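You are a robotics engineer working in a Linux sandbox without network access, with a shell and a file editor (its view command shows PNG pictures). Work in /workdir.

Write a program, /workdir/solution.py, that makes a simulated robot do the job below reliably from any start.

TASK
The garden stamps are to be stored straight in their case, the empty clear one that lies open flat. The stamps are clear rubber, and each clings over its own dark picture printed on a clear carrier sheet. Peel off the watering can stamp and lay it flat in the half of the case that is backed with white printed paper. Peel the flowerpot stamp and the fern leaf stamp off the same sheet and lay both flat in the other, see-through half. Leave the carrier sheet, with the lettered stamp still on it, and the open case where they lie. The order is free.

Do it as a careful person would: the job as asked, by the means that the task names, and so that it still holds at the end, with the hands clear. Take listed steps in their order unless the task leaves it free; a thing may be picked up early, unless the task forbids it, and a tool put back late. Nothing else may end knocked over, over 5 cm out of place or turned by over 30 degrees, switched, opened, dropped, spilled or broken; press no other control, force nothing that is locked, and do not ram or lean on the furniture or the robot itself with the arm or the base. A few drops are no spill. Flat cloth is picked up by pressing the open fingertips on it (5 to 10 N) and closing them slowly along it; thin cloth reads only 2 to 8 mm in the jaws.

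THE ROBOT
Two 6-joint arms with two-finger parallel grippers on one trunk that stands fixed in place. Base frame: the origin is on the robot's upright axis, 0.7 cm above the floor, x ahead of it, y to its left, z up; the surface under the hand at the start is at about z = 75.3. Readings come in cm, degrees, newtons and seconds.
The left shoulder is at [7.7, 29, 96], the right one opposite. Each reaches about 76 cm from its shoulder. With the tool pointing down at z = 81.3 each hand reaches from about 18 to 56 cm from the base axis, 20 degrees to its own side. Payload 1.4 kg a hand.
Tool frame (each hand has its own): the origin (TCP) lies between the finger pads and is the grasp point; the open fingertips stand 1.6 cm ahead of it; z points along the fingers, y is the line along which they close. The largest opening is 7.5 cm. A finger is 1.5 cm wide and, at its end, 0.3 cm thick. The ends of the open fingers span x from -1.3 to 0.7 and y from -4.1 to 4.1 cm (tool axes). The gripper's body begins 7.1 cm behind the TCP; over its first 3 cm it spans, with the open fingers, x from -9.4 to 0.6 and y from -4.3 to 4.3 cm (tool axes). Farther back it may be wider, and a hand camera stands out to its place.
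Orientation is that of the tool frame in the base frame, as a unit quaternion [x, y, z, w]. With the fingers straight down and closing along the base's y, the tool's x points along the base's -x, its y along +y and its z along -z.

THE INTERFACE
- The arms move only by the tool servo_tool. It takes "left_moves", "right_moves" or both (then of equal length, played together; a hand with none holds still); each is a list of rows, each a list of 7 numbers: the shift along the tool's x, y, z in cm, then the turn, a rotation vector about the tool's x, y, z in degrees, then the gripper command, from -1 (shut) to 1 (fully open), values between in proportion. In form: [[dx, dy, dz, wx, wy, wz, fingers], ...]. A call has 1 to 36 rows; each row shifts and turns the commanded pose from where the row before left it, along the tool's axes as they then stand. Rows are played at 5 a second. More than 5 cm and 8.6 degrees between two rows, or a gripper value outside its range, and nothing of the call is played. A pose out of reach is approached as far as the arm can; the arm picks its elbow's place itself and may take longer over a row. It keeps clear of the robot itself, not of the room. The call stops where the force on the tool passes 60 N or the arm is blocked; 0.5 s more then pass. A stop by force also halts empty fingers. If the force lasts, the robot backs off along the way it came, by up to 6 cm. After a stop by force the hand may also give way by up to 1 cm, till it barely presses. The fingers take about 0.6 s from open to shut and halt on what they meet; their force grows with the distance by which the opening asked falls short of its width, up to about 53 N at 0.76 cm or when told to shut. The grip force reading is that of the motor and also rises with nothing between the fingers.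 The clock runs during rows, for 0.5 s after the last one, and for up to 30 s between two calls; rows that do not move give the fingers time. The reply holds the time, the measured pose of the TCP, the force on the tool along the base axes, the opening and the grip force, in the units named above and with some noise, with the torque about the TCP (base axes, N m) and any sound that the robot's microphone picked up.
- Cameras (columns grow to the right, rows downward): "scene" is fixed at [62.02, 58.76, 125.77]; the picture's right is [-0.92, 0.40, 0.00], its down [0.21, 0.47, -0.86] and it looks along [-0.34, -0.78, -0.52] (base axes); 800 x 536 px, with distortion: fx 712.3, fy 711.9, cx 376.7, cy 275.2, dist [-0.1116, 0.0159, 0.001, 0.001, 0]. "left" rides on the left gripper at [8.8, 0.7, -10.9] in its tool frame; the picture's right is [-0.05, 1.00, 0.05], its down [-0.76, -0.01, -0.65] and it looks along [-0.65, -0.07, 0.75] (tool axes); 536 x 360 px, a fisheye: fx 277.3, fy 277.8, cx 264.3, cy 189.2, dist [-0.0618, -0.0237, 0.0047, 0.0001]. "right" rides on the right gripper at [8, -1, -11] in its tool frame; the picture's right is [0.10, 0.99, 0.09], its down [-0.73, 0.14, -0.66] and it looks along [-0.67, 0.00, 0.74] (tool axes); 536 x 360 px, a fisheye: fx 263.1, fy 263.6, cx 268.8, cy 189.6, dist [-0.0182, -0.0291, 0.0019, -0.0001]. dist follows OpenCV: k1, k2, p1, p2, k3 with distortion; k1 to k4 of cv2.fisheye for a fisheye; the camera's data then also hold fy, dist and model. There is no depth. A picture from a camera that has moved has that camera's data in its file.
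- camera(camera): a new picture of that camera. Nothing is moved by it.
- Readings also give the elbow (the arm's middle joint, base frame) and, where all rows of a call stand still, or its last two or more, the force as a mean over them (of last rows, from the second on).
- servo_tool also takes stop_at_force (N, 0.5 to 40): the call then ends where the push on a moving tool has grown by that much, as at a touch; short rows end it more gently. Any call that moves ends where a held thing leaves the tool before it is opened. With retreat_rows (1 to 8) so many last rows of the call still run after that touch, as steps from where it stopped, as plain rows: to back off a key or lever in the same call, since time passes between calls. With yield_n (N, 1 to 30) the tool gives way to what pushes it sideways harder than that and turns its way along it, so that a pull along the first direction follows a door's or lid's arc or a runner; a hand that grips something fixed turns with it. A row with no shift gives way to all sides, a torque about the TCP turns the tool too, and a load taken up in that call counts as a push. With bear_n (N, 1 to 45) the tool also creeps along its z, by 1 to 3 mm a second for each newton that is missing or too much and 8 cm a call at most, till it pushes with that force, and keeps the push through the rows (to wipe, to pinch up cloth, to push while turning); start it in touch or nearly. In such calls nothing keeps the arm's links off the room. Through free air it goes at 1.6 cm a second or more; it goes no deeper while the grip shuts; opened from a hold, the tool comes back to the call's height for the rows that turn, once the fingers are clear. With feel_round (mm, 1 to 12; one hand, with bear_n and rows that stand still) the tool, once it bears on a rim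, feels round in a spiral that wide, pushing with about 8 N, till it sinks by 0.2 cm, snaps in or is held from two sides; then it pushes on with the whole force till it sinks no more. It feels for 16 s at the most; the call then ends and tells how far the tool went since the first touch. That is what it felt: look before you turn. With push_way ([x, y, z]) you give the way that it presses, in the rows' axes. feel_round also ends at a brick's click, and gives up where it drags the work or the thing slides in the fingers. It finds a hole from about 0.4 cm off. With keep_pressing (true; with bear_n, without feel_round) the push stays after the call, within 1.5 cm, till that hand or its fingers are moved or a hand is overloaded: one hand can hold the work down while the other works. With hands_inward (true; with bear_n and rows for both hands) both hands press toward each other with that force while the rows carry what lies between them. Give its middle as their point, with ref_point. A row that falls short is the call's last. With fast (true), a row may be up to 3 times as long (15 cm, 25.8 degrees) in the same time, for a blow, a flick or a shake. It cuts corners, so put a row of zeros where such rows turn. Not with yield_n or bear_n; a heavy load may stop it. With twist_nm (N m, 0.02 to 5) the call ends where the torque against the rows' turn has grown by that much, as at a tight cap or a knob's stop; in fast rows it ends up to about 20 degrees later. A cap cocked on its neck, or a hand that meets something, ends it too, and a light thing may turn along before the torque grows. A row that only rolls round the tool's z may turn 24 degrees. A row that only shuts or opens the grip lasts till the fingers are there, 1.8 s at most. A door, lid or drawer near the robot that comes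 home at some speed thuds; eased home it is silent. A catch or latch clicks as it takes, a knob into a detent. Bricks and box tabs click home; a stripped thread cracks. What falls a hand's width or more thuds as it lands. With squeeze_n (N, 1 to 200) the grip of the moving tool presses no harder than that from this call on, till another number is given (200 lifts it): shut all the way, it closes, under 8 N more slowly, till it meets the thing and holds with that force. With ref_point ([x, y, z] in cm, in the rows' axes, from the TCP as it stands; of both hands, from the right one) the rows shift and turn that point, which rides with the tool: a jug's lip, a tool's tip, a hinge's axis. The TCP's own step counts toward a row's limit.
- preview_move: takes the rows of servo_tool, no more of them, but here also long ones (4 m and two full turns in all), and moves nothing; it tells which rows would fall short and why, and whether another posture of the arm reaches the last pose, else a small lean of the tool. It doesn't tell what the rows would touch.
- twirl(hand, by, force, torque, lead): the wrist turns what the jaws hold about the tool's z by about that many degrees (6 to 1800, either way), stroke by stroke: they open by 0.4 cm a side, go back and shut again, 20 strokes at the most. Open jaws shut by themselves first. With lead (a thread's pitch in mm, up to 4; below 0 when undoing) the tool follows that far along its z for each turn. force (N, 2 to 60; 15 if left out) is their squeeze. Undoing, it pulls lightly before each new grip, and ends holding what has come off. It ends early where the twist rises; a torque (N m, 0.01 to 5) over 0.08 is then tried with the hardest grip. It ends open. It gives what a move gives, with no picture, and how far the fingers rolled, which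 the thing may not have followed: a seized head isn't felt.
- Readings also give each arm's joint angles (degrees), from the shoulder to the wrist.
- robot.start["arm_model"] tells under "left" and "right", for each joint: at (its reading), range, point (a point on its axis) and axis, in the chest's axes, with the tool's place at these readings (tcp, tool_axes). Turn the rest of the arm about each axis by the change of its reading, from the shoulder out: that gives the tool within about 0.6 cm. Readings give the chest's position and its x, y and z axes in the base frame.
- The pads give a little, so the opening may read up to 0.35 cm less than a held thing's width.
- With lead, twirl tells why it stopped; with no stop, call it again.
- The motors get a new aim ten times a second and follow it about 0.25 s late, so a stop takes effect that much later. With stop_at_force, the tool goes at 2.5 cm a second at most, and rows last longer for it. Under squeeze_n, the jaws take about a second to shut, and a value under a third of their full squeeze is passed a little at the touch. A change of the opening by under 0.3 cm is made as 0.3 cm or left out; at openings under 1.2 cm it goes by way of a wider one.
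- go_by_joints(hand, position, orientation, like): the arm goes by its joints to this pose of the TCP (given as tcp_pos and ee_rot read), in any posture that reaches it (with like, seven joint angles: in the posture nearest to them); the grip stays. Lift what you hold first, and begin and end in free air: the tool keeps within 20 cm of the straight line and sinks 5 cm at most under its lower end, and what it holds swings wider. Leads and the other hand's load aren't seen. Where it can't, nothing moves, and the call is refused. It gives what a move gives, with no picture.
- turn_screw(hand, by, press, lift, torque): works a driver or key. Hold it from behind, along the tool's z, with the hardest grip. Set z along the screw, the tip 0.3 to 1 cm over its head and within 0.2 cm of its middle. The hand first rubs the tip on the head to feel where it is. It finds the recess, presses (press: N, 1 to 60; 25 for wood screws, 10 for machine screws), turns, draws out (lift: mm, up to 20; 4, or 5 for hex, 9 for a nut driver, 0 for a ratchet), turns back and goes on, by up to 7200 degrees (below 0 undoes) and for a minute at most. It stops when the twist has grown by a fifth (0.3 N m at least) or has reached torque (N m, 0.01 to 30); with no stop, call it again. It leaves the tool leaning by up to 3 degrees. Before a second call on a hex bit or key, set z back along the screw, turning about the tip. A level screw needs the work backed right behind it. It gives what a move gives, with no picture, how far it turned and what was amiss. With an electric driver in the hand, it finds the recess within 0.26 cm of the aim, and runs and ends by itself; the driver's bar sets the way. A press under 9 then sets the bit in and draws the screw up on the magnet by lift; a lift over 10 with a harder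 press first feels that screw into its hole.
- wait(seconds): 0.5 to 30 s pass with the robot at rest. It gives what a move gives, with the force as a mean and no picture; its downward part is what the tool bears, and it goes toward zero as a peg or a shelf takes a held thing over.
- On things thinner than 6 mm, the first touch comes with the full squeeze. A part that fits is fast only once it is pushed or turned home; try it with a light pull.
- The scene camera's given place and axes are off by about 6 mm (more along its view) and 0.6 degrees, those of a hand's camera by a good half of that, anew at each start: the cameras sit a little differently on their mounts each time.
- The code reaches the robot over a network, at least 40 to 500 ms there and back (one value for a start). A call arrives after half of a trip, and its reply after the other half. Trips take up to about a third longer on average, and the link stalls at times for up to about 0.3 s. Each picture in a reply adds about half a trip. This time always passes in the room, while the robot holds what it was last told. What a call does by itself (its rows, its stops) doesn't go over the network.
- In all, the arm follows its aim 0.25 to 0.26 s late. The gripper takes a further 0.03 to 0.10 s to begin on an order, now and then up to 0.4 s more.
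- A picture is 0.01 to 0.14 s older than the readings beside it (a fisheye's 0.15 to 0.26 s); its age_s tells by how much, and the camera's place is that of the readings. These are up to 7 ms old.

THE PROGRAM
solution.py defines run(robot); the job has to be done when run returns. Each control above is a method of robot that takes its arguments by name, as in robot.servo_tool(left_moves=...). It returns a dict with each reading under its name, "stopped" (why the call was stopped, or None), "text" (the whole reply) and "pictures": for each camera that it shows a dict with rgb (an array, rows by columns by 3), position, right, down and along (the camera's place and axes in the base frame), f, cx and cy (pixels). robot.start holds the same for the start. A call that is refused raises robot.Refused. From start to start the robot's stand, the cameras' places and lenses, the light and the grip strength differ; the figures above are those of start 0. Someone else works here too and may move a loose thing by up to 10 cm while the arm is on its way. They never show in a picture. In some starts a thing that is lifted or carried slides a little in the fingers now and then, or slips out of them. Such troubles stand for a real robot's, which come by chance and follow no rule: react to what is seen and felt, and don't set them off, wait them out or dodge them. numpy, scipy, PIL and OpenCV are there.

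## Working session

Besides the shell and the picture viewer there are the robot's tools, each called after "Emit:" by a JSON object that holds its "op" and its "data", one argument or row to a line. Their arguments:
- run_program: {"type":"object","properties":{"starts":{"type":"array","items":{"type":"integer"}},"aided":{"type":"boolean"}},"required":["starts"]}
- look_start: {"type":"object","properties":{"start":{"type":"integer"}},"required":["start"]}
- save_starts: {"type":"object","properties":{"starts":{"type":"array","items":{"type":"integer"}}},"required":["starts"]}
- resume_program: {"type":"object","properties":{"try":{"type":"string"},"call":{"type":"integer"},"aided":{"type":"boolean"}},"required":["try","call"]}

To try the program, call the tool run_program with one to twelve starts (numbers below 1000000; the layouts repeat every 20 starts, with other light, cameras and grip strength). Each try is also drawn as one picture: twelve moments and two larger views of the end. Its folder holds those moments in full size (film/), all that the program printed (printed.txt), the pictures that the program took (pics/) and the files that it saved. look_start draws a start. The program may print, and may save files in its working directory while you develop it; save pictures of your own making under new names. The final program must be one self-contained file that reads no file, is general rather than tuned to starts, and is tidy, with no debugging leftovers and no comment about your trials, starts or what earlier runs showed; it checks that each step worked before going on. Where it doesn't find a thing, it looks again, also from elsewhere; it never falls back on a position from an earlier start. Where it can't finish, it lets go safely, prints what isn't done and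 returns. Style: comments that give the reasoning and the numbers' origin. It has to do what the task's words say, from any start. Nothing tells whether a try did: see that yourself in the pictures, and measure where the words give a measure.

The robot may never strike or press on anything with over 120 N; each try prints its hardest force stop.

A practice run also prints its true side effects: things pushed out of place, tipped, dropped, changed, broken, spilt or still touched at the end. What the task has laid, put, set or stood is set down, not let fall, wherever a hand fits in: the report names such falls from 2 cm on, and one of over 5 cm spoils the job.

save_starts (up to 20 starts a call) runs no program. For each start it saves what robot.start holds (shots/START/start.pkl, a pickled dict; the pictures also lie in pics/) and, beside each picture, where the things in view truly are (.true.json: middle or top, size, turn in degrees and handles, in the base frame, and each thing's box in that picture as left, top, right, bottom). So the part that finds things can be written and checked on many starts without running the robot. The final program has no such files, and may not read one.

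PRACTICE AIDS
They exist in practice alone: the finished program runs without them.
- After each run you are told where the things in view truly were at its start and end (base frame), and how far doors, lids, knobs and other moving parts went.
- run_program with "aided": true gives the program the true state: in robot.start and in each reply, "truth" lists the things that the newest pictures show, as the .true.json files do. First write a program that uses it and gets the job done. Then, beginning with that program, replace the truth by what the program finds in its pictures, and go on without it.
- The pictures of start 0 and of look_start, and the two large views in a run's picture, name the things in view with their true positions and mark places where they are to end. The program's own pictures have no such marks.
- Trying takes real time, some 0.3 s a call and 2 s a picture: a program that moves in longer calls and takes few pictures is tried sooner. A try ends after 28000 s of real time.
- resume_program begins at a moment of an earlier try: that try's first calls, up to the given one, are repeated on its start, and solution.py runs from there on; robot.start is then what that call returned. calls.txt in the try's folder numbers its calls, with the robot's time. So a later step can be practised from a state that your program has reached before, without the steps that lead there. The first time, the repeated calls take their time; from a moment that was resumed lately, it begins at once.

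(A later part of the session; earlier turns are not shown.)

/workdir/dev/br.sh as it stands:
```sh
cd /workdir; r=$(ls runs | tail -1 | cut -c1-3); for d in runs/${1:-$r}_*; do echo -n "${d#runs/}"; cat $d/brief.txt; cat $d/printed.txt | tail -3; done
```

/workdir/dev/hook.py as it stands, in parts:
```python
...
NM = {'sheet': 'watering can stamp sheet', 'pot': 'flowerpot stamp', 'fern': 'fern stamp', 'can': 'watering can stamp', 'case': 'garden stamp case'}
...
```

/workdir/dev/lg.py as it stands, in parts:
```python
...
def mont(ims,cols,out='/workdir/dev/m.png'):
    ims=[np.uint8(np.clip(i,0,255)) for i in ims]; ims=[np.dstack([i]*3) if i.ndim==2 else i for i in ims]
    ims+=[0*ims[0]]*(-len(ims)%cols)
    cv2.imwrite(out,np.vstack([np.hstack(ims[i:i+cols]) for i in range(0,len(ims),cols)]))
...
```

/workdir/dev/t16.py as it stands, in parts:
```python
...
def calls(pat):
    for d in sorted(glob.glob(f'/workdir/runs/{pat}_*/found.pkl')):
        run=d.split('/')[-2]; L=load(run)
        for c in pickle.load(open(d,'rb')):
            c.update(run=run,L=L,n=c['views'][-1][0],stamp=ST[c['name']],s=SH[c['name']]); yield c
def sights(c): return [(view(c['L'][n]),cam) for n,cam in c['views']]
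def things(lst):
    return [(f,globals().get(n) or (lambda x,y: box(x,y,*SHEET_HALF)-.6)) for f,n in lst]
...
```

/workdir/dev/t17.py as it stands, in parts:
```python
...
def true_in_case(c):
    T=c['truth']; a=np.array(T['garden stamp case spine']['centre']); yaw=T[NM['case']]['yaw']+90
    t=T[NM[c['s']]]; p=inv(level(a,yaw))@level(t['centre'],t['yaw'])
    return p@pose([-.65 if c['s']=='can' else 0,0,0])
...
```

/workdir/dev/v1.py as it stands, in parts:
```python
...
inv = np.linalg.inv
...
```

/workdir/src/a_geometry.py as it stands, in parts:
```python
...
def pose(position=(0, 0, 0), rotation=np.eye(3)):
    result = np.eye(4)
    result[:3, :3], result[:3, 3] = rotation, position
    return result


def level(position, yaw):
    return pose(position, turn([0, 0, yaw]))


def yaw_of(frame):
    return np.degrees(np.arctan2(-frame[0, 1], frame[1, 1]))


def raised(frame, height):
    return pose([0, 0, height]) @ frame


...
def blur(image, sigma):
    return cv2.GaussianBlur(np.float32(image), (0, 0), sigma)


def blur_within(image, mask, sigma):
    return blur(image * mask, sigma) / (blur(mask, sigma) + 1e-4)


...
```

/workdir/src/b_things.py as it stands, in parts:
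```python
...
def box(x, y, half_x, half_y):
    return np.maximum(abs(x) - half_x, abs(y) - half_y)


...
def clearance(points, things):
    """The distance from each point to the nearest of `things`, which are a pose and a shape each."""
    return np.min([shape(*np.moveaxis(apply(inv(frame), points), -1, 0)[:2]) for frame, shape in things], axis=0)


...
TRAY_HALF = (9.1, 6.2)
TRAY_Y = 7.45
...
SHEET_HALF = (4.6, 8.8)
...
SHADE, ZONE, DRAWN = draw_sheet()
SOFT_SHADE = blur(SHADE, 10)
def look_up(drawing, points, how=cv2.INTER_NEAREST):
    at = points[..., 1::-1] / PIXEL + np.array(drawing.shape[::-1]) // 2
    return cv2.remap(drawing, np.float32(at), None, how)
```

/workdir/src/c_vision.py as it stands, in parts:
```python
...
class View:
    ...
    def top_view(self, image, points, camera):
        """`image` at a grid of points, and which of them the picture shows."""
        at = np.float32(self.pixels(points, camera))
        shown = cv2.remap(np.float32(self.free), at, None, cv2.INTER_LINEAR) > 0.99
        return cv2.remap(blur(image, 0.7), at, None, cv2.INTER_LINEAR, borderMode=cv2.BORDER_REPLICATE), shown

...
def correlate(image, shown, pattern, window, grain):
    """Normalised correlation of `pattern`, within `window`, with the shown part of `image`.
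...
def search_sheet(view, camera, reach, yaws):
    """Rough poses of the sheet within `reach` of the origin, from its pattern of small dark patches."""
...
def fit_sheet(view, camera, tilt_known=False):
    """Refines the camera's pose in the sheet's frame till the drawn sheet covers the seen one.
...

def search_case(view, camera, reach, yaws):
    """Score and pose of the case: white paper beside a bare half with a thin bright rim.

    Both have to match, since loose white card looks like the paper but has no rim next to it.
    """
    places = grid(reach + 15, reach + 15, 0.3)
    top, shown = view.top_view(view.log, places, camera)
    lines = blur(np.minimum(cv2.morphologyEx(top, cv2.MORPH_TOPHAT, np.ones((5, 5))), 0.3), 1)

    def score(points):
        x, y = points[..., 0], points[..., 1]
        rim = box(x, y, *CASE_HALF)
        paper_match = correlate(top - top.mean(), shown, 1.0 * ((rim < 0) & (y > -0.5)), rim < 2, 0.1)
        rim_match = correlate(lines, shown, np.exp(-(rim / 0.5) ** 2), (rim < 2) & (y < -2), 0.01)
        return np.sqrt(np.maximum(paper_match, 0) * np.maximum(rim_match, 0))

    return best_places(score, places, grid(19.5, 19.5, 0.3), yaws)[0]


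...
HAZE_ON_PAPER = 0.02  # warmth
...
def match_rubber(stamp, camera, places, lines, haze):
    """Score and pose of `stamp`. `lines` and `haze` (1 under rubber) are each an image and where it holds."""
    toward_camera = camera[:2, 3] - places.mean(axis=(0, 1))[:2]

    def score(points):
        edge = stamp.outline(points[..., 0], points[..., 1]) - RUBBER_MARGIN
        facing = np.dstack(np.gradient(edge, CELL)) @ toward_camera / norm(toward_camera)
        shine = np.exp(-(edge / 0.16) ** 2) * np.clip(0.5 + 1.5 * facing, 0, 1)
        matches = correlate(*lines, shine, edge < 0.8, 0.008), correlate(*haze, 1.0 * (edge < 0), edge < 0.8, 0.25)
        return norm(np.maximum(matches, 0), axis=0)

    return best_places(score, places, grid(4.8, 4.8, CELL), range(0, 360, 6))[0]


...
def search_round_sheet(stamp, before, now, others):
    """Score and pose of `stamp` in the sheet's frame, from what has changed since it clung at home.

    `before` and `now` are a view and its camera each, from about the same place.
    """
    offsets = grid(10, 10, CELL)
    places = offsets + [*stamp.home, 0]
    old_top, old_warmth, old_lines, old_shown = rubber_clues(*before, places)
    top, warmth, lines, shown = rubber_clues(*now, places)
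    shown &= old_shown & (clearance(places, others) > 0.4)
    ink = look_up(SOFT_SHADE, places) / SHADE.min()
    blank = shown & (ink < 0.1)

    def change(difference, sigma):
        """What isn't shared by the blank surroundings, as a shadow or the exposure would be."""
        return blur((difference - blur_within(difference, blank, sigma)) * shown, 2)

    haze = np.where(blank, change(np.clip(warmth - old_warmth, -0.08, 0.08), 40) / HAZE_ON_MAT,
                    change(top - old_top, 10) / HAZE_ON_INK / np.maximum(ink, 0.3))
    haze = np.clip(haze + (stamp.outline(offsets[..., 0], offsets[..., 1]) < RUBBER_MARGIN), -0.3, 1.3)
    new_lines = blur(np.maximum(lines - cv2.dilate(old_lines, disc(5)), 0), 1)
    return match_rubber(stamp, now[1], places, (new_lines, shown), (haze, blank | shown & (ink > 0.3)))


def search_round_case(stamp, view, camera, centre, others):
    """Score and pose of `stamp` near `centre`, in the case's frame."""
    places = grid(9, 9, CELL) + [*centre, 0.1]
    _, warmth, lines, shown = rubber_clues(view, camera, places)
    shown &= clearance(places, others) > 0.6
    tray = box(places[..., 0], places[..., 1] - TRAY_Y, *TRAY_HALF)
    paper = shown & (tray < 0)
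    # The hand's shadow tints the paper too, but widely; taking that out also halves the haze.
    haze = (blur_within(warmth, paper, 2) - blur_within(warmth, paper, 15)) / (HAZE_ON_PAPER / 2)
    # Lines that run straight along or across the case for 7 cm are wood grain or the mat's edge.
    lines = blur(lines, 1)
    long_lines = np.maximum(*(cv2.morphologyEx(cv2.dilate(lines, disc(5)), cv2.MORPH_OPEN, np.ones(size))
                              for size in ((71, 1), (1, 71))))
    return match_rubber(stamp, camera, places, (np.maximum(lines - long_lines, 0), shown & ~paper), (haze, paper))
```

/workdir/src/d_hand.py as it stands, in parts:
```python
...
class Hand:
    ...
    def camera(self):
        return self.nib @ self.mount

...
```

```bash
cd /workdir && sh dev/br.sh 022 | grep -v "^$" | cut -c1-230 | grep -v "^0 fern.*| .*| .*| " | head -64
```

```text
022_start20
0 fern: cal0.06 | r28 n10 x0.02 w5.54@23 s5 w3.27@34 bare z4.6-6.5 C@65 0.67(3.0,-7.8,-0) DONE sh0.0,-0.1,0.1 
65 pot: | r16 n8 x-0.22 w3.04@86 s2 bare z3.9-5.1 C@120 0.78(-2.2,-8.0,-0) DONE sh0.0,-0.2,0.1 
120 can: cal0.04 | l14 n19 x-0.09 w3.37@153 s3 bare z4.7-6.5 C@186 0.61(-1.9,7.5,-0) DONE sh0.0,-0.2,0.1 
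END t0 z0.1-0.4 t0 z0.1-0.4 t0 z0.1-0.4 case -0.2,0.9,0.0 
 022_start21
0 fern: case0.46 case0.58 case0.41 cal0.09 | r16 n10 x0.01 w5.5@30 s7 w3.43@42 bare z5.1-7.0 C@72 0.62(3.9,-6.8,-0) DONE sh0.4,1.2,0.1 
72 pot: case0.44 case0.56 case0.41 | r14 n12 x-0.09 w3.0@104 s2 bare z3.3-4.6 C@137 0.73(-2.4,-8.1,-0) DONE sh0.5,1.2,0.1 
137 can: case0.44 case0.56 case0.39 cal0.05 | l14 n11 x0.03 w3.36@169 s3 bare z4.4-6.3 C@201 0.72(-1.8,7.5,-0) DONE sh0.5,1.1,0.1 
END t0 z0.1-0.4 t0 z0.1-0.4 t0 z0.1-0.4 case -0.4,-1.5,0.0 
 022_start24
0 fern: cal0.06 | r42 n12 x0.02 w5.22@26 s2 w3.51@33 bare z0.0-0.3 C@68 0.38(12.2,-7.9,-0) C@70 0.23(-4.8,-3.1,-0) S@72 0.55(2.0,-4.4,-0) case0.48 C@76 0.19(4.5,-2.9,168) C@78 0.21(-3.8,-4.6,180) | r38 n32 x-0.04 w4.64@124 s4 w3.6
476 pot: | r20 n8 x-0.17 w3.02@499 s3 bare z4.5-5.8 C@532 0.73(-2.2,-8.0,-0) DONE sh-3.6,-2.0,0.0 
532 can: cal0.07 | l20 n10 x-0.02 w3.28@556 s3 bare z3.0-7.2 C@592 0.59(-2.1,8.0,-0) DONE sh-3.6,-1.7,0.0 
END t0 z0.0-0.3 t0 z0.0-0.3 t0 z0.0-0.3 case -4.5,-1.9,0.0 
 Not done: the fern leaf stamp, because it has left its print and is nowhere to be seen.
022_start27
0 fern: cal0.05 | r14 n12 x-0.00 w5.52@25 s4 w3.27@35 bare z3.4-5.5 C@65 0.77(3.4,-8.0,-0) DONE sh0.0,0.1,0.0 
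65 pot: | r14 n11 x-0.09 w3.0@89 s3 bare z3.4-4.8 C@122 0.78(-2.2,-7.7,-0) DONE sh0.0,0.1,0.0 
122 can: | r14 n11 x-0.01 w3.33@146 s5 bare z3.4-5.7 C@182 0.56(-0.8,7.2,6) DONE sh0.0,0.0,0.0 
END t0 z0.0-0.3 t0 z0.0-0.3 t0 z0.0-0.3 case 0.0,-0.2,0.0 
 022_start29
0 fern: cal0.06 | l34 n11 x-0.07 w5.51@24 s6 w3.3@36 bare z4.2-6.2 C@69 0.73(3.2,-7.4,6) DONE sh-0.8,1.1,0.0 
69 pot: | l22 n10 x0.03 w3.03@92 s3 bare z4.8-6.1 C@128 0.74(-2.8,-7.4,-0) DONE sh-0.9,1.2,0.0 
128 can: | l14 n12 x-0.08 w3.33@153 s3 bare z5.0-6.9 C@189 0.75(-1.7,7.5,-0) DONE sh-0.8,0.7,0.0 
END t0 z0.1-0.4 t0 z0.1-0.4 t0 z0.1-0.4 case -0.2,0.1,0.0 
 022_start30
0 fern: cal0.05 | l34 n13 x-0.09 w5.5@26 s4 w3.55@36 bare z5.0-7.0 C@69 0.71(3.4,-6.0,-0) DONE sh0.0,-0.1,0.0 
69 pot: cal0.10 cal0.09 cal0.19 | r26 n13 x0.21 w3.0@101 s3 bare z4.5-5.9 C@136 0.78(-2.7,-7.8,-6) DONE sh0.0,0.0,0.0 
136 can: | l14 n10 x0.17 w3.35@159 s3 bare z5.0-6.9 C@193 0.68(-1.8,8.8,-0) DONE sh0.0,0.1,0.0 
END t0 z0.1-0.4 t0 z0.1-0.4 t0 z0.1-0.4 case 0.1,-1.3,0.0 
 022_start32
0 fern: cal0.05 | r24 n12 x0.02 w5.51@25 s4 w3.33@34 bare z4.3-6.2 C@65 0.78(3.2,-7.8,-0) DONE sh0.0,0.2,0.1 
65 pot: | r14 n11 x0.02 w3.02@89 s1 bare z4.6-6.0 C@120 0.77(-2.3,-7.9,-6) DONE sh-0.2,0.1,0.1 
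120 can: cal0.06 | l20 n11 x-0.02 w3.33@145 s3 bare z3.7-6.0 C@176 0.69(-0.2,7.9,-0) DONE sh-0.2,0.2,0.1 
END t0 z0.1-0.4 t0 z0.1-0.4 t0 z0.1-0.4 case 0.0,0.1,0.0 
 022_start34
0 fern: cal0.08 | r20 n11 x0.04 w5.52@24 s5 w3.42@35 bare z4.5-6.4 C@67 0.75(3.2,-8.0,-0) DONE sh-0.1,0.0,0.0 
67 pot: | r14 n12 x-0.20 w3.03@92 s3 bare z3.7-4.9 C@125 0.83(-1.9,-7.7,-0) DONE sh-0.1,-0.1,0.0 
125 can: cal0.06 | l14 n11 x-0.10 w3.33@150 s3 bare z4.5-6.4 C@185 0.63(-1.6,7.7,-0) DONE sh-0.1,0.0,0.0 
END t0 z0.1-0.3 t0 z0.1-0.3 t0 z0.1-0.3 case -0.4,-0.1,0.0 
 022_start35
0 fern: cal0.10 cal0.10 cal0.07 | r14 n12 x0.10 w5.52@30 s7 w3.32@43 bare z3.3-5.3 C@73 0.73(3.5,-7.7,6) DONE sh0.1,0.9,0.0 
73 pot: | r14 n11 x-0.01 w3.0@97 s3 bare z3.4-4.8 C@128 0.72(-2.6,-7.9,-0) DONE sh0.2,0.9,0.0 
128 can: cal0.11 cal0.12 cal0.10 | l14 n11 x-0.20 w3.32@158 s3 bare z4.2-6.1 LEFT@164:lay_down C@196 0.41(-5.0,10.7,-84) C@198 0.53(2.7,8.8,180) DONE sh0.2,1.0,0.0 
END t0 z0.0-0.3 t0 z0.0-0.3 t0 z0.0-0.3 case -0.1,-0.1,0.0 
 022_start38
368 pot: case0.42 case0.49 | r14 n12 x0.06 w3.02@400 s2 bare z3.3-4.7 C@433 0.72(-2.5,-7.8,-0) DONE sh1.5,4.3,0.0 
433 can: case0.44 case0.46 cal0.04 | l14 n12 x-0.04 w3.34@466 s9 bare z4.5-6.4 C@504 0.65(-1.5,8.2,-0) DONE sh1.6,4.2,0.0 
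END t0 z0.0-0.3 t0 z0.1-0.4 t0 z0.1-0.3 case 0.0,0.0,0.0 
 Not done: the fern leaf stamp, because it does not stay in the fingers.
022_start45
0 fern: cal0.05 | r14 n12 x0.05 w5.52@25 s6 w3.4@38 bare z3.6-5.5 C@67 0.79(3.8,-7.9,-0) DONE sh0.1,0.5,0.1 
67 pot: | r14 n11 x-0.07 w3.02@91 s2 bare z3.6-5.0 case0.54 LEFT@104:touch_down C@125 0.71(-2.2,-7.5,-0) DONE sh0.1,0.5,0.1 
125 can: cal0.06 | l14 n11 x-0.09 w3.35@150 s3 COVERED z0.2-0.7 S@172 0.75(-0.9,5.0,-0) | l14 n11 x0.17 w3.35@193 s3 bare z3.2-5.0 C@227 0.62(-2.5,7.2,-0) DONE sh0.2,0.5,0.1 
END t0 z0.1-0.4 t0 z0.1-0.4 t0 z0.1-0.4 case -0.3,0.0,0.0 
 022_start48
0 fern: fit0.46 fit0.52 fit0.55 case0.46 case0.43 cal0.09 | r14 n30 x-0.07 w5.51@50 s9 w3.43@65 bare z3.3-5.4 C@96 0.76(3.6,-8.4,-0) DONE sh-0.2,-0.2,0.0 
96 pot: fit0.50 fit0.43 fit0.52 case0.47 case0.44 | r14 n13 x0.04 w3.03@129 s2 bare z3.6-5.0 case0.56 C@164 0.79(-2.2,-7.9,-0) DONE sh-0.3,-0.3,0.0 
164 can: fit0.51 fit0.44 fit0.51 case0.46 case0.45 cal0.06 | l14 n12 x0.06 w3.33@197 s2 bare z3.3-5.3 C@231 0.66(-2.0,7.9,-0) DONE sh-0.3,-0.3,0.0 
END t0 z0.1-0.4 t0 z0.1-0.4 t0 z0.1-0.4 case -0.1,0.0,0.0 
 
```

```bash
cd /workdir && awk '$1>=39 && $1<=69' runs/022_start30/say.txt | grep -v "^[A-Z# ]" | cut -c1-150
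```

```text
39 l lay_down 44.77,-1.84,80.87 a3.0,24.7,1.7 e-0.4,0.6,-0.8 F1,0,-1 w3.27,1 fern(-12.6,-7.4) y3 t11 z3.8-5.9 sh0.0,-0.1,0.0
41 l lay_down 42.93,-1.98,78.49 a0.4,24.6,1.5 e-0.5,0.6,-0.7 F5,-3,-1 w3.27,0 fern(-14.4,-7.4) y0 t11 z1.4-3.5 sh0.0,-0.1,0.0
42 l touch_down 43.32,-2.41,78.39 a0.3,25.7,0.5 e-0.4,0.6,-0.4 F5,-4,-0 w3.27,1 fern(-14.0,-7.8) y0 t10 z1.4-3.4 sh0.0,-0.1,0.0
43 l touch_down 43.28,-2.48,78.28 a0.1,25.6,0.4 e-0.5,0.6,-0.1 F0,-0,0 w3.27,0 fern(-14.1,-7.9) y0 t10 z1.3-3.3 sh0.0,-0.1,0.0
44 l touch_down 43.56,-2.77,78.33 a0.1,26.3,-0.2 e-0.2,0.4,0.4 F5,-4,1 w3.27,1 fern(-13.9,-8.1) y-1 t9 z1.3-3.4 sh0.0,-0.1,0.0
45 l touch_down 43.62,-2.84,78.16 a0.1,26.5,-0.6 e-0.1,0.3,0.6 F1,-0,1 w3.27,0 fern(-13.8,-8.2) y-1 t9 z1.2-3.3 sh0.0,-0.1,0.0
46 l touch_down 43.40,-2.63,77.59 a0.1,26.2,-0.1 e-0.2,0.4,0.4 F-2,3,1 w3.27,1 fern(-14.0,-8.0) y-1 t9 z0.7-2.7 sh0.0,-0.1,0.0
47 l touch_down 43.48,-2.60,77.41 a0.0,26.2,-0.1 e-0.1,0.4,0.6 F1,-0,2 w3.27,1 fern(-14.0,-8.0) y-1 t9 z0.5-2.5 sh0.0,-0.1,0.0
48 l touch_down 43.37,-2.56,77.14 a0.0,26.1,-0.1 e-0.2,0.4,0.8 F-2,1,2 w3.27,1 fern(-14.1,-8.0) y-1 t9 z0.2-2.3 sh0.0,-0.1,0.0
49 l touch_down 43.40,-2.57,77.11 a-0.1,26.2,-0.1 e-0.2,0.4,1.1 F-2,2,4 w3.27,1 fern(-14.0,-8.0) y-1 t9 z0.2-2.3 sh0.0,-0.1,0.0
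50 l let_go 43.23,-2.45,77.21 a-0.1,25.9,0.3 e-0.2,0.1,-0.5 F-3,4,-2 w3.27,0 fern(-14.1,-7.8) y-1 t10 z0.2-2.3 sh0.0,-0.1,0.0
51 l let_go 43.07,-2.21,77.27 a-0.0,25.4,0.6 e-0.3,0.4,-0.7 F1,-1,-2 w3.27,1 fern(-14.3,-7.6) y-1 t10 z0.2-2.3 sh0.0,-0.1,0.0
52 l let_go 43.03,-2.10,77.27 a0.1,25.3,1.0 e-0.4,0.5,-0.7 F1,-1,-2 w6.88,0 fern(-14.6,-8.0) y-3 t4 z0.1-0.6 sh0.0,-0.1,0.0
53 l let_go 42.98,-2.01,81.58 a0.0,24.7,1.6 e-0.4,0.6,-0.9 F-0,0,-3 w6.88,0 fern(-14.6,-8.0) y-3 t4 z0.1-0.6 sh0.0,-0.1,0.0
54 l lay_down 42.98,-2.01,81.63 a0.0,24.7,1.6 e-0.4,0.6,-0.9 F1,0,-2 w0.68,0 fern(-14.6,-8.0) y-3 t4 z0.1-0.6 sh0.0,-0.1,0.0
55 l touch_down 43.27,-2.35,81.70 a-0.1,25.3,0.9 e-0.6,0.6,-0.2 F-3,3,0 w0.68,0 fern(-14.6,-8.0) y-3 t4 z0.1-0.6 sh0.0,-0.1,0.0
56 l touch_down 43.83,-2.63,81.35 a-0.0,26.6,-0.3 e-0.3,0.4,0.0 F-3,3,0 w0.68,0 fern(-14.6,-8.0) y-3 t4 z0.1-0.6 sh0.0,-0.1,0.0
57 l touch_down 43.76,-2.76,81.15 a-0.2,26.7,-0.4 e-0.3,0.2,0.4 F-0,-0,1 w0.68,0 fern(-14.6,-8.0) y-3 t4 z0.1-0.6 sh0.0,-0.1,0.0
58 l touch_down 43.78,-2.61,80.60 a0.0,26.5,-0.2 e-0.2,0.3,0.5 F-4,3,1 w0.68,0 fern(-14.6,-8.0) y-3 t4 z0.1-0.6 sh0.0,-0.1,0.0
59 l touch_down 43.81,-2.63,80.16 a-0.0,26.6,-0.3 e-0.1,0.2,0.6 F-1,0,2 w0.68,0 fern(-14.6,-8.0) y-3 t4 z0.1-0.6 sh0.0,-0.1,0.0
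60 l touch_down 43.73,-2.62,79.60 a-0.0,26.6,-0.3 e-0.1,0.2,0.7 F1,0,2 w0.68,0 fern(-14.6,-8.0) y-3 t4 z0.1-0.6 sh0.0,-0.1,0.0
61 l touch_down 43.61,-2.47,78.80 a-0.3,26.2,0.2 e-0.2,0.3,0.5 F-1,0,2 w0.68,0 fern(-14.6,-8.0) y-3 t4 z0.1-0.6 sh0.0,-0.1,0.0
62 l touch_down 43.67,-2.58,78.43 a-0.2,26.2,0.1 e-0.2,0.3,0.5 F-2,2,2 w0.68,0 fern(-14.6,-8.0) y-3 t4 z0.1-0.6 sh0.0,-0.1,0.0
63 l touch_down 43.77,-2.63,78.14 a-0.2,26.3,-0.0 e-0.2,0.2,0.6 F-0,1,2 w0.68,0 fern(-14.6,-8.0) y-3 t4 z0.1-0.6 sh0.0,-0.1,0.0
64 l touch_down 43.78,-2.67,77.78 a-0.2,26.3,-0.0 e-0.1,0.1,0.7 F-1,2,2 w0.68,0 fern(-14.6,-8.0) y-3 t4 z0.1-0.6 sh0.0,-0.1,0.0
65 l touch_down 43.72,-2.60,77.42 a-0.2,26.5,-0.0 e-0.1,0.1,0.7 F-1,-1,2 w0.68,0 fern(-14.6,-8.0) y-3 t0 z0.1-0.4 sh0.0,-0.1,0.0
66 l touch_down 43.73,-2.59,77.40 a-0.2,26.5,-0.0 e-0.1,0.1,1.1 F0,-2,6 w0.68,0 fern(-14.6,-8.0) y-3 t0 z0.1-0.4 sh0.0,-0.1,0.0
67 l lay_down 43.27,-2.17,80.68 a-0.2,24.9,0.9 e-0.6,0.6,-1.1 F-1,-1,-3 w0.68,0 fern(-14.7,-7.8) y-3 t0 z0.1-0.4 sh0.0,-0.1,0.0
68 l seek_round_case 43.08,-2.58,83.32 a-0.2,13.7,0.8 e-0.3,0.0,0.2 F-4,4,-0 w7.47,0 fern(-14.7,-7.8) y-3 t0 z0.1-0.4 sh0.0,-0.1,0.0
69 pot:
```

```bash
cd /workdir && cat dev/t18.py; cat dev/t17.py | head -40
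```

```text
__name__='y'; exec(open('/workdir/dev/t17.py').read())
import warnings; warnings.simplefilter('ignore')
def maps(c):
    st=STAMPS[2]; v,cam=sights(c)[0]; P=grid(9,7,CELL)+[0,TRAY_Y,.1]
    top,warm,lines,shown=rubber_clues(v,cam,P); x,y=P[...,0],P[...,1]
    paper=shown&(box(x,y-TRAY_Y,*TRAY_HALF)<-.7)
    lit=paper&(top>np.median(top[paper])-.25) if paper.any() else paper
    lit=cv2.erode(np.uint8(lit),disc(5))>0
    rows=warm-np.nan_to_num(np.nanmedian(np.where(paper,blur(warm,1),np.nan),axis=1))[:,None]
    ink=cv2.dilate(np.uint8(abs(band(top,paper,1,6))>.05),disc(5))>0; blank=paper&~ink
    I={'w2,8':(band(warm,paper,2,8),paper,2,8),'lit':(band(warm,lit,2,8),lit,2,8),'rows':(band(rows,lit,2,8),lit,2,8),'rows15':(band(rows,lit,2,15),lit,2,15),'rows3,6':(band(rows,lit,3,6),lit,3,6),
       'clip':(np.clip(band(rows,lit,2,8),-.005,.005),lit,2,8),'mix':(band(rows,blank,2,8)-.15*band(top,blank,2,8),blank,2,8)}
    out={k:[] for k in I}; out['ring']=[]
    for yaw in range(0,360,10):
        p=grid(4.8,4.8,CELL)@turn([0,0,yaw]); edge=st.outline(p[...,0],p[...,1])-RUBBER_MARGIN; one=np.ones(edge.shape)
        for k,(im,m,a,b) in I.items(): out[k].append(correlate(im,m,band(1.*(edge<0),one,a,b),edge<.8,.001))
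        out['ring'].append(correlate(I['rows'][0],lit,band(1.*(edge<0),one,2,8),abs(edge)<.8,.001))
    return P,{k:np.array(v) for k,v in out.items()}
pos,neg,near={},{},{}
for c in calls('0[12][129]'):
    if c['kind']!='C' or (c['s']!='can' and c['run'][9:] not in('35','5','48','45')): continue
    P,M=maps(c); t=true_in_case(dict(c,s='can')); d=norm(P[...,:2]-t[:2,3],axis=2)
    for k,m in M.items():
        if d.min()<.2 and norm(np.array(c['args'][0])-t[:2,3])<5: pos.setdefault(k,[]).append(m.max(0)[d<1.2].max())
        neg.setdefault(k,[]).append(m.max(0)[d>4].max()); near.setdefault(k,[]).append(m[[0,1,2,-1,-2]].max(0)[d>4].max())
for k in pos: print(k,np.sort(pos[k]).round(2)[[0,1,2,3,len(pos[k])//2]],np.sort(neg[k]).round(2)[::-1][:4],np.sort(near[k]).round(2)[::-1][:4])
_m=__name__; __name__='y'; exec(open('/workdir/dev/t16.py').read()); __name__=_m
def true_in_case(c):
    T=c['truth']; a=np.array(T['garden stamp case spine']['centre']); yaw=T[NM['case']]['yaw']+90
    t=T[NM[c['s']]]; p=inv(level(a,yaw))@level(t['centre'],t['yaw'])
    return p@pose([-.65 if c['s']=='can' else 0,0,0])
def band(im,m,a,b): return (blur_within(im,m,a)-blur_within(im,m,b))*m
def filt(im,T): return cv2.filter2D(np.float32(im),-1,np.float32(T),borderType=cv2.BORDER_CONSTANT)
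def maps(c):
    st=STAMPS[2]; v,cam=sights(c)[0]; P=grid(9,7,CELL)+[0,TRAY_Y,.1]
    top,warm,lines,shown=rubber_clues(v,cam,P); x,y=P[...,0],P[...,1]
    paper=shown&(box(x,y-TRAY_Y,*TRAY_HALF)<-.7)
    ink=cv2.dilate(np.uint8(abs(band(top,paper,1,6))>.05),disc(5))>0; blank=paper&~ink
    blue=top-warm*2/3
    def grad(im,m,s): 
        g=np.gradient(blur_within(im,m,s)); ok=cv2.erode(np.uint8(m),disc(3))>0
        return [(d-blur_within(d,ok,4*s))*ok for d in g]
    def unit(g,eps): n=np.hypot(np.hypot(*g),eps); return [d/n for d in g]
    G={'gB1.5':unit(grad(blue,blank,1.5),.002),'gB2':unit(grad(blue,blank,2),.0015),'gW2':unit(grad(-warm,paper,2),.001),'gM2':unit(grad(top-2*warm,blank,2),.003)}
    out={k:[] for k in list(G)+['warm','dim']}
    W,D=band(warm,paper,2,8),-band(blue,blank,1.5,5)
    for yaw in range(0,360,10):
        p=grid(4.8,4.8,CELL)@turn([0,0,yaw]); edge=st.outline(p[...,0],p[...,1])-RUBBER_MARGIN; one=np.ones(edge.shape)
        n=np.gradient(blur(edge>0,1)); L=np.hypot(*n).sum()
        for k,g in G.items(): out[k].append((filt(g[0],n[0])+filt(g[1],n[1]))/L)
        out['warm'].append(correlate(W,paper,band(1.*(edge<0),one,2,8),edge<.8,.001))
        out['dim'].append(correlate(D,blank,band(1.*(edge<0),one,1.5,5),edge<.8,.001))
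    out={k:np.array(v) for k,v in out.items()}
    out['w+d']=(out['warm']+out['dim'])/2; out['gB+W']=(out['gB2']+out['gW2'])/2
    return P,{k:v.max(0) for k,v in out.items()}
if __name__=='__main__':
  pos,neg={},{}
  for c in calls('0[12][129]'):
    if c['kind']!='C' or (c['s']!='can' and c['run'][9:] not in('35','5','48','45')): continue
    P,M=maps(c); t=true_in_case(dict(c,s='can')); d=norm(P[...,:2]-t[:2,3],axis=2)
    for k,m in M.items():
        if d.min()<.2 and norm(np.array(c['args'][0])-t[:2,3])<5: pos.setdefault(k,[]).append(m[d<1.2].max())
        neg.setdefault(k,[]).append(m[d>4].max())
  for k in pos: print(k,len(pos[k]),np.sort(pos[k]).round(2)[[0,1,2,3,len(pos[k])//2]],len(neg[k]),np.sort(neg[k]).round(2)[::-1][:5])
```

```bash
cd /workdir && cp -r src dev/src_v1 && python3 - <<'E'
import re
def sub(path, a, b):
    s=open(path).read(); assert s.count(a)==1,(path,a,s.count(a)); open(path,'w').write(s.replace(a,b))
V='src/c_vision.py'
sub(V,'''def search_case(view''','''def locate_sheet(view, camera, reach, yaws):
    """As `fit_sheet`, for a sheet that may lie up to `reach` from where `camera` has it."""
    guesses = []
    for height in (-1.5, 0, 1.5):  # the readings' heights are out by as much
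        score, found = search_sheet(view, raised(camera, height), reach, yaws)[0]
        guesses.append((score, inv(found) @ raised(camera, height)))
    return fit_sheet(view, max(guesses, key=lambda guess: guess[0])[1])


def search_case(view''')
sub(V,'''    toward_camera = camera[:2, 3] - places.mean(axis=(0, 1))[:2]

    def score(points):''','''    def steps(image, mask):
        """Steps as sharp as the rubber's edge, without the finer grain and the softer shadows."""
        return blur_within(image, mask, 2) - blur_within(image, mask, 8)

    toward_camera = camera[:2, 3] - places.mean(axis=(0, 1))[:2]
    haze = steps(*haze), haze[1]

    def score(points):''')
sub(V,'''        matches = correlate(*lines, shine, edge < 0.8, 0.008), correlate(*haze, 1.0 * (edge < 0), edge < 0.8, 0.25)
''','''        cover = steps(edge < 0, np.ones(edge.shape))
        matches = correlate(*lines, shine, edge < 0.8, 0.008), correlate(*haze, cover, edge < 0.8, 0.06)
''')
sub(V,'''    shown &= old_shown & (clearance(places, others) > 0.4)
    ink = look_up(SOFT_SHADE, places) / SHADE.min()
''','''    ink = look_up(SOFT_SHADE, places) / SHADE.min()
    # Only the sheet and the mat under it, known by its colour, stay aligned when the mat slides.
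    on_sheet = box(places[..., 0], places[..., 1], *SHEET_HALF) < 0
    like_mat = abs(blur(old_warmth, 2) - np.median(old_warmth[old_shown & on_sheet])) < 0.12
    shown &= old_shown & (on_sheet | like_mat) & (clearance(places, others) > 0.4)
''')
sub(V,'''    tray = box(places[..., 0], places[..., 1] - TRAY_Y, *TRAY_HALF)
    paper = shown & (tray < 0)
    # The hand's shadow tints the paper too, but widely; taking that out also halves the haze.
    haze = (blur_within(warmth, paper, 2) - blur_within(warmth, paper, 15)) / (HAZE_ON_PAPER / 2)
''','''    paper = box(places[..., 0], places[..., 1] - TRAY_Y, *TRAY_HALF)
''')
sub(V,'''    return match_rubber(stamp, camera, places, (np.maximum(lines - long_lines, 0), shown & ~paper), (haze, paper))''',
'''    return match_rubber(stamp, camera, places, (np.maximum(lines - long_lines, 0), shown & (paper > 0)),
                        (warmth / HAZE_ON_PAPER, shown & (paper < -0.7)))''')
E
cat > dev/t21.py <<'E'
__name__='y'; exec(open('/workdir/dev/t17.py').read())
def true_on_sheet(c):
    T=c['truth']; s=T[NM['sheet']]; t=T[NM[c['s']]]
    return inv(level(s['centre'],s['yaw']))@level(t['centre'],t['yaw'])@pose([-.65 if c['s']=='can' else 0,0,0])
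def redo(c):
    if c['kind']=='S': return search_round_sheet(c['stamp'],*sights(c),things(c['args'])),true_on_sheet(c)
    return search_round_case(c['stamp'],*sights(c)[0],c['args'][0],things(c['args'][1])),true_in_case(c)
if len(sys.argv)>1 and sys.argv[0].endswith('t21.py'):
  R={}
  for c in calls(sys.argv[1]):
    (s,p),t=redo(c); d=norm(p[:2,3]-t[:2,3]); kind=c['kind']+('paper' if c['kind']=='C' and p[1,3]>0 and abs(p[0,3])<9 else '')
    R.setdefault((kind,c['s'],d<1.3),[]).append((round(s,2),c['run'][1:3]+'/'+c['run'][9:]+'@'+str(c['n'])))
  for k in sorted(R): 
    v=sorted(R[k],reverse=not k[2]); print(k,len(v),'med',v[len(v)//2][0],*[f'{a}:{b}' for a,b in v[:6]])
E
python3 dev/t21.py "02[12]"
```

```text
('C', 'can', np.False_) 1 med 0.39 0.39:22/35@196
('C', 'fern', np.False_) 21 med 0.23 0.38:22/24@68 0.37:22/24@236 0.31:22/24@315 0.3:22/24@474 0.27:22/24@321 0.26:22/24@387
('C', 'fern', np.True_) 15 med 0.76 0.62:22/21@72 0.67:22/20@65 0.71:22/30@69 0.73:22/29@69 0.73:22/35@73 0.75:22/34@67
('C', 'pot', np.True_) 17 med 0.77 0.71:22/45@125 0.72:22/35@128 0.72:22/38@433 0.73:21/6@190 0.73:22/21@137 0.73:22/24@532
('Cpaper', 'can', np.False_) 2 med 0.22 0.44:22/35@198 0.22:21/5@185
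('Cpaper', 'can', np.True_) 19 med 0.71 0.62:21/5@187 0.65:22/27@182 0.67:22/20@186 0.68:21/2@193 0.68:21/5@179 0.68:21/5@181
('S', 'can', np.False_) 1 med 0.37 0.37:21/5@183
('S', 'can', np.True_) 1 med 0.77 0.77:22/45@172
('S', 'fern', np.False_) 1 med 0.64 0.64:22/24@172
('S', 'fern', np.True_) 13 med 0.75 0.48:22/24@391 0.53:22/24@240 0.53:22/24@319 0.55:22/24@470 0.68:22/24@72 0.75:21/3@84
('S', 'pot', np.True_) 1 med 0.94 0.94:21/6@135
```

```bash
cd /workdir && cat > dev/t22.py <<'E'
import sys; ARGS=sys.argv[1:]; sys.argv=['x']
exec(open('/workdir/dev/t21.py').read())
_mr=match_rubber; ims=[]
def match_rubber(stamp,camera,places,lines,haze):
    r=_mr(stamp,camera,places,lines,haze); c=CUR
    v,cam=sights(c)[-1]; rgb=cv2.imread(c['L'][c['n']]['file']); t=np.dstack([v.top_view(rgb[...,i],places,cam)[0] for i in range(3)])
    t=(t/np.percentile(t,99))**.8*255
    h=(blur_within(*haze,2)-blur_within(*haze,8))
    tiles=[t,np.dstack([np.where(lines[1],40+lines[0]*2500,0)]*3),np.dstack([np.where(haze[1],128+h*200,0)]*3)]
    tr=true_on_sheet(c) if c['kind']=='S' else true_in_case(c)
    o=t.copy()
    for p,col in ((tr,(0,255,0)),(r[1],(0,0,255))): o[abs(clearance(places,[(p,stamp.outline)])-.12)<.06]=col
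    ims.extend(cv2.resize(np.float32(a),(230,230)) for a in tiles+[o]); print(c['run'],c['n'],c['kind'],round(r[0],2),r[1][:2,3].round(1),round(yaw_of(r[1])),'true',tr[:2,3].round(1),round(yaw_of(tr)),c['truth'][NM[c['s']]]['tilt'])
    return r
for a in ARGS:
    run,rest=a.split('/'); st,n=rest.split('@')
    for c in calls('0'+run):
        if c['run'][9:]==st and c['n']==int(n): CUR=c; redo(c)
mont(ims,4)
E
python3 dev/t22.py 22/24@172 22/24@391 22/24@72
```

```text
022_start24 172 S 0.64 [-4.2  3.4] 0 true [ 2.  -4.4] 0 0
022_start24 391 S 0.48 [ 2.  -4.4] 6 true [ 2.1 -4.3] 0 0
022_start24 72 S 0.68 [ 2.  -4.4] 0 true [ 2.1 -4.4] 0 0
```

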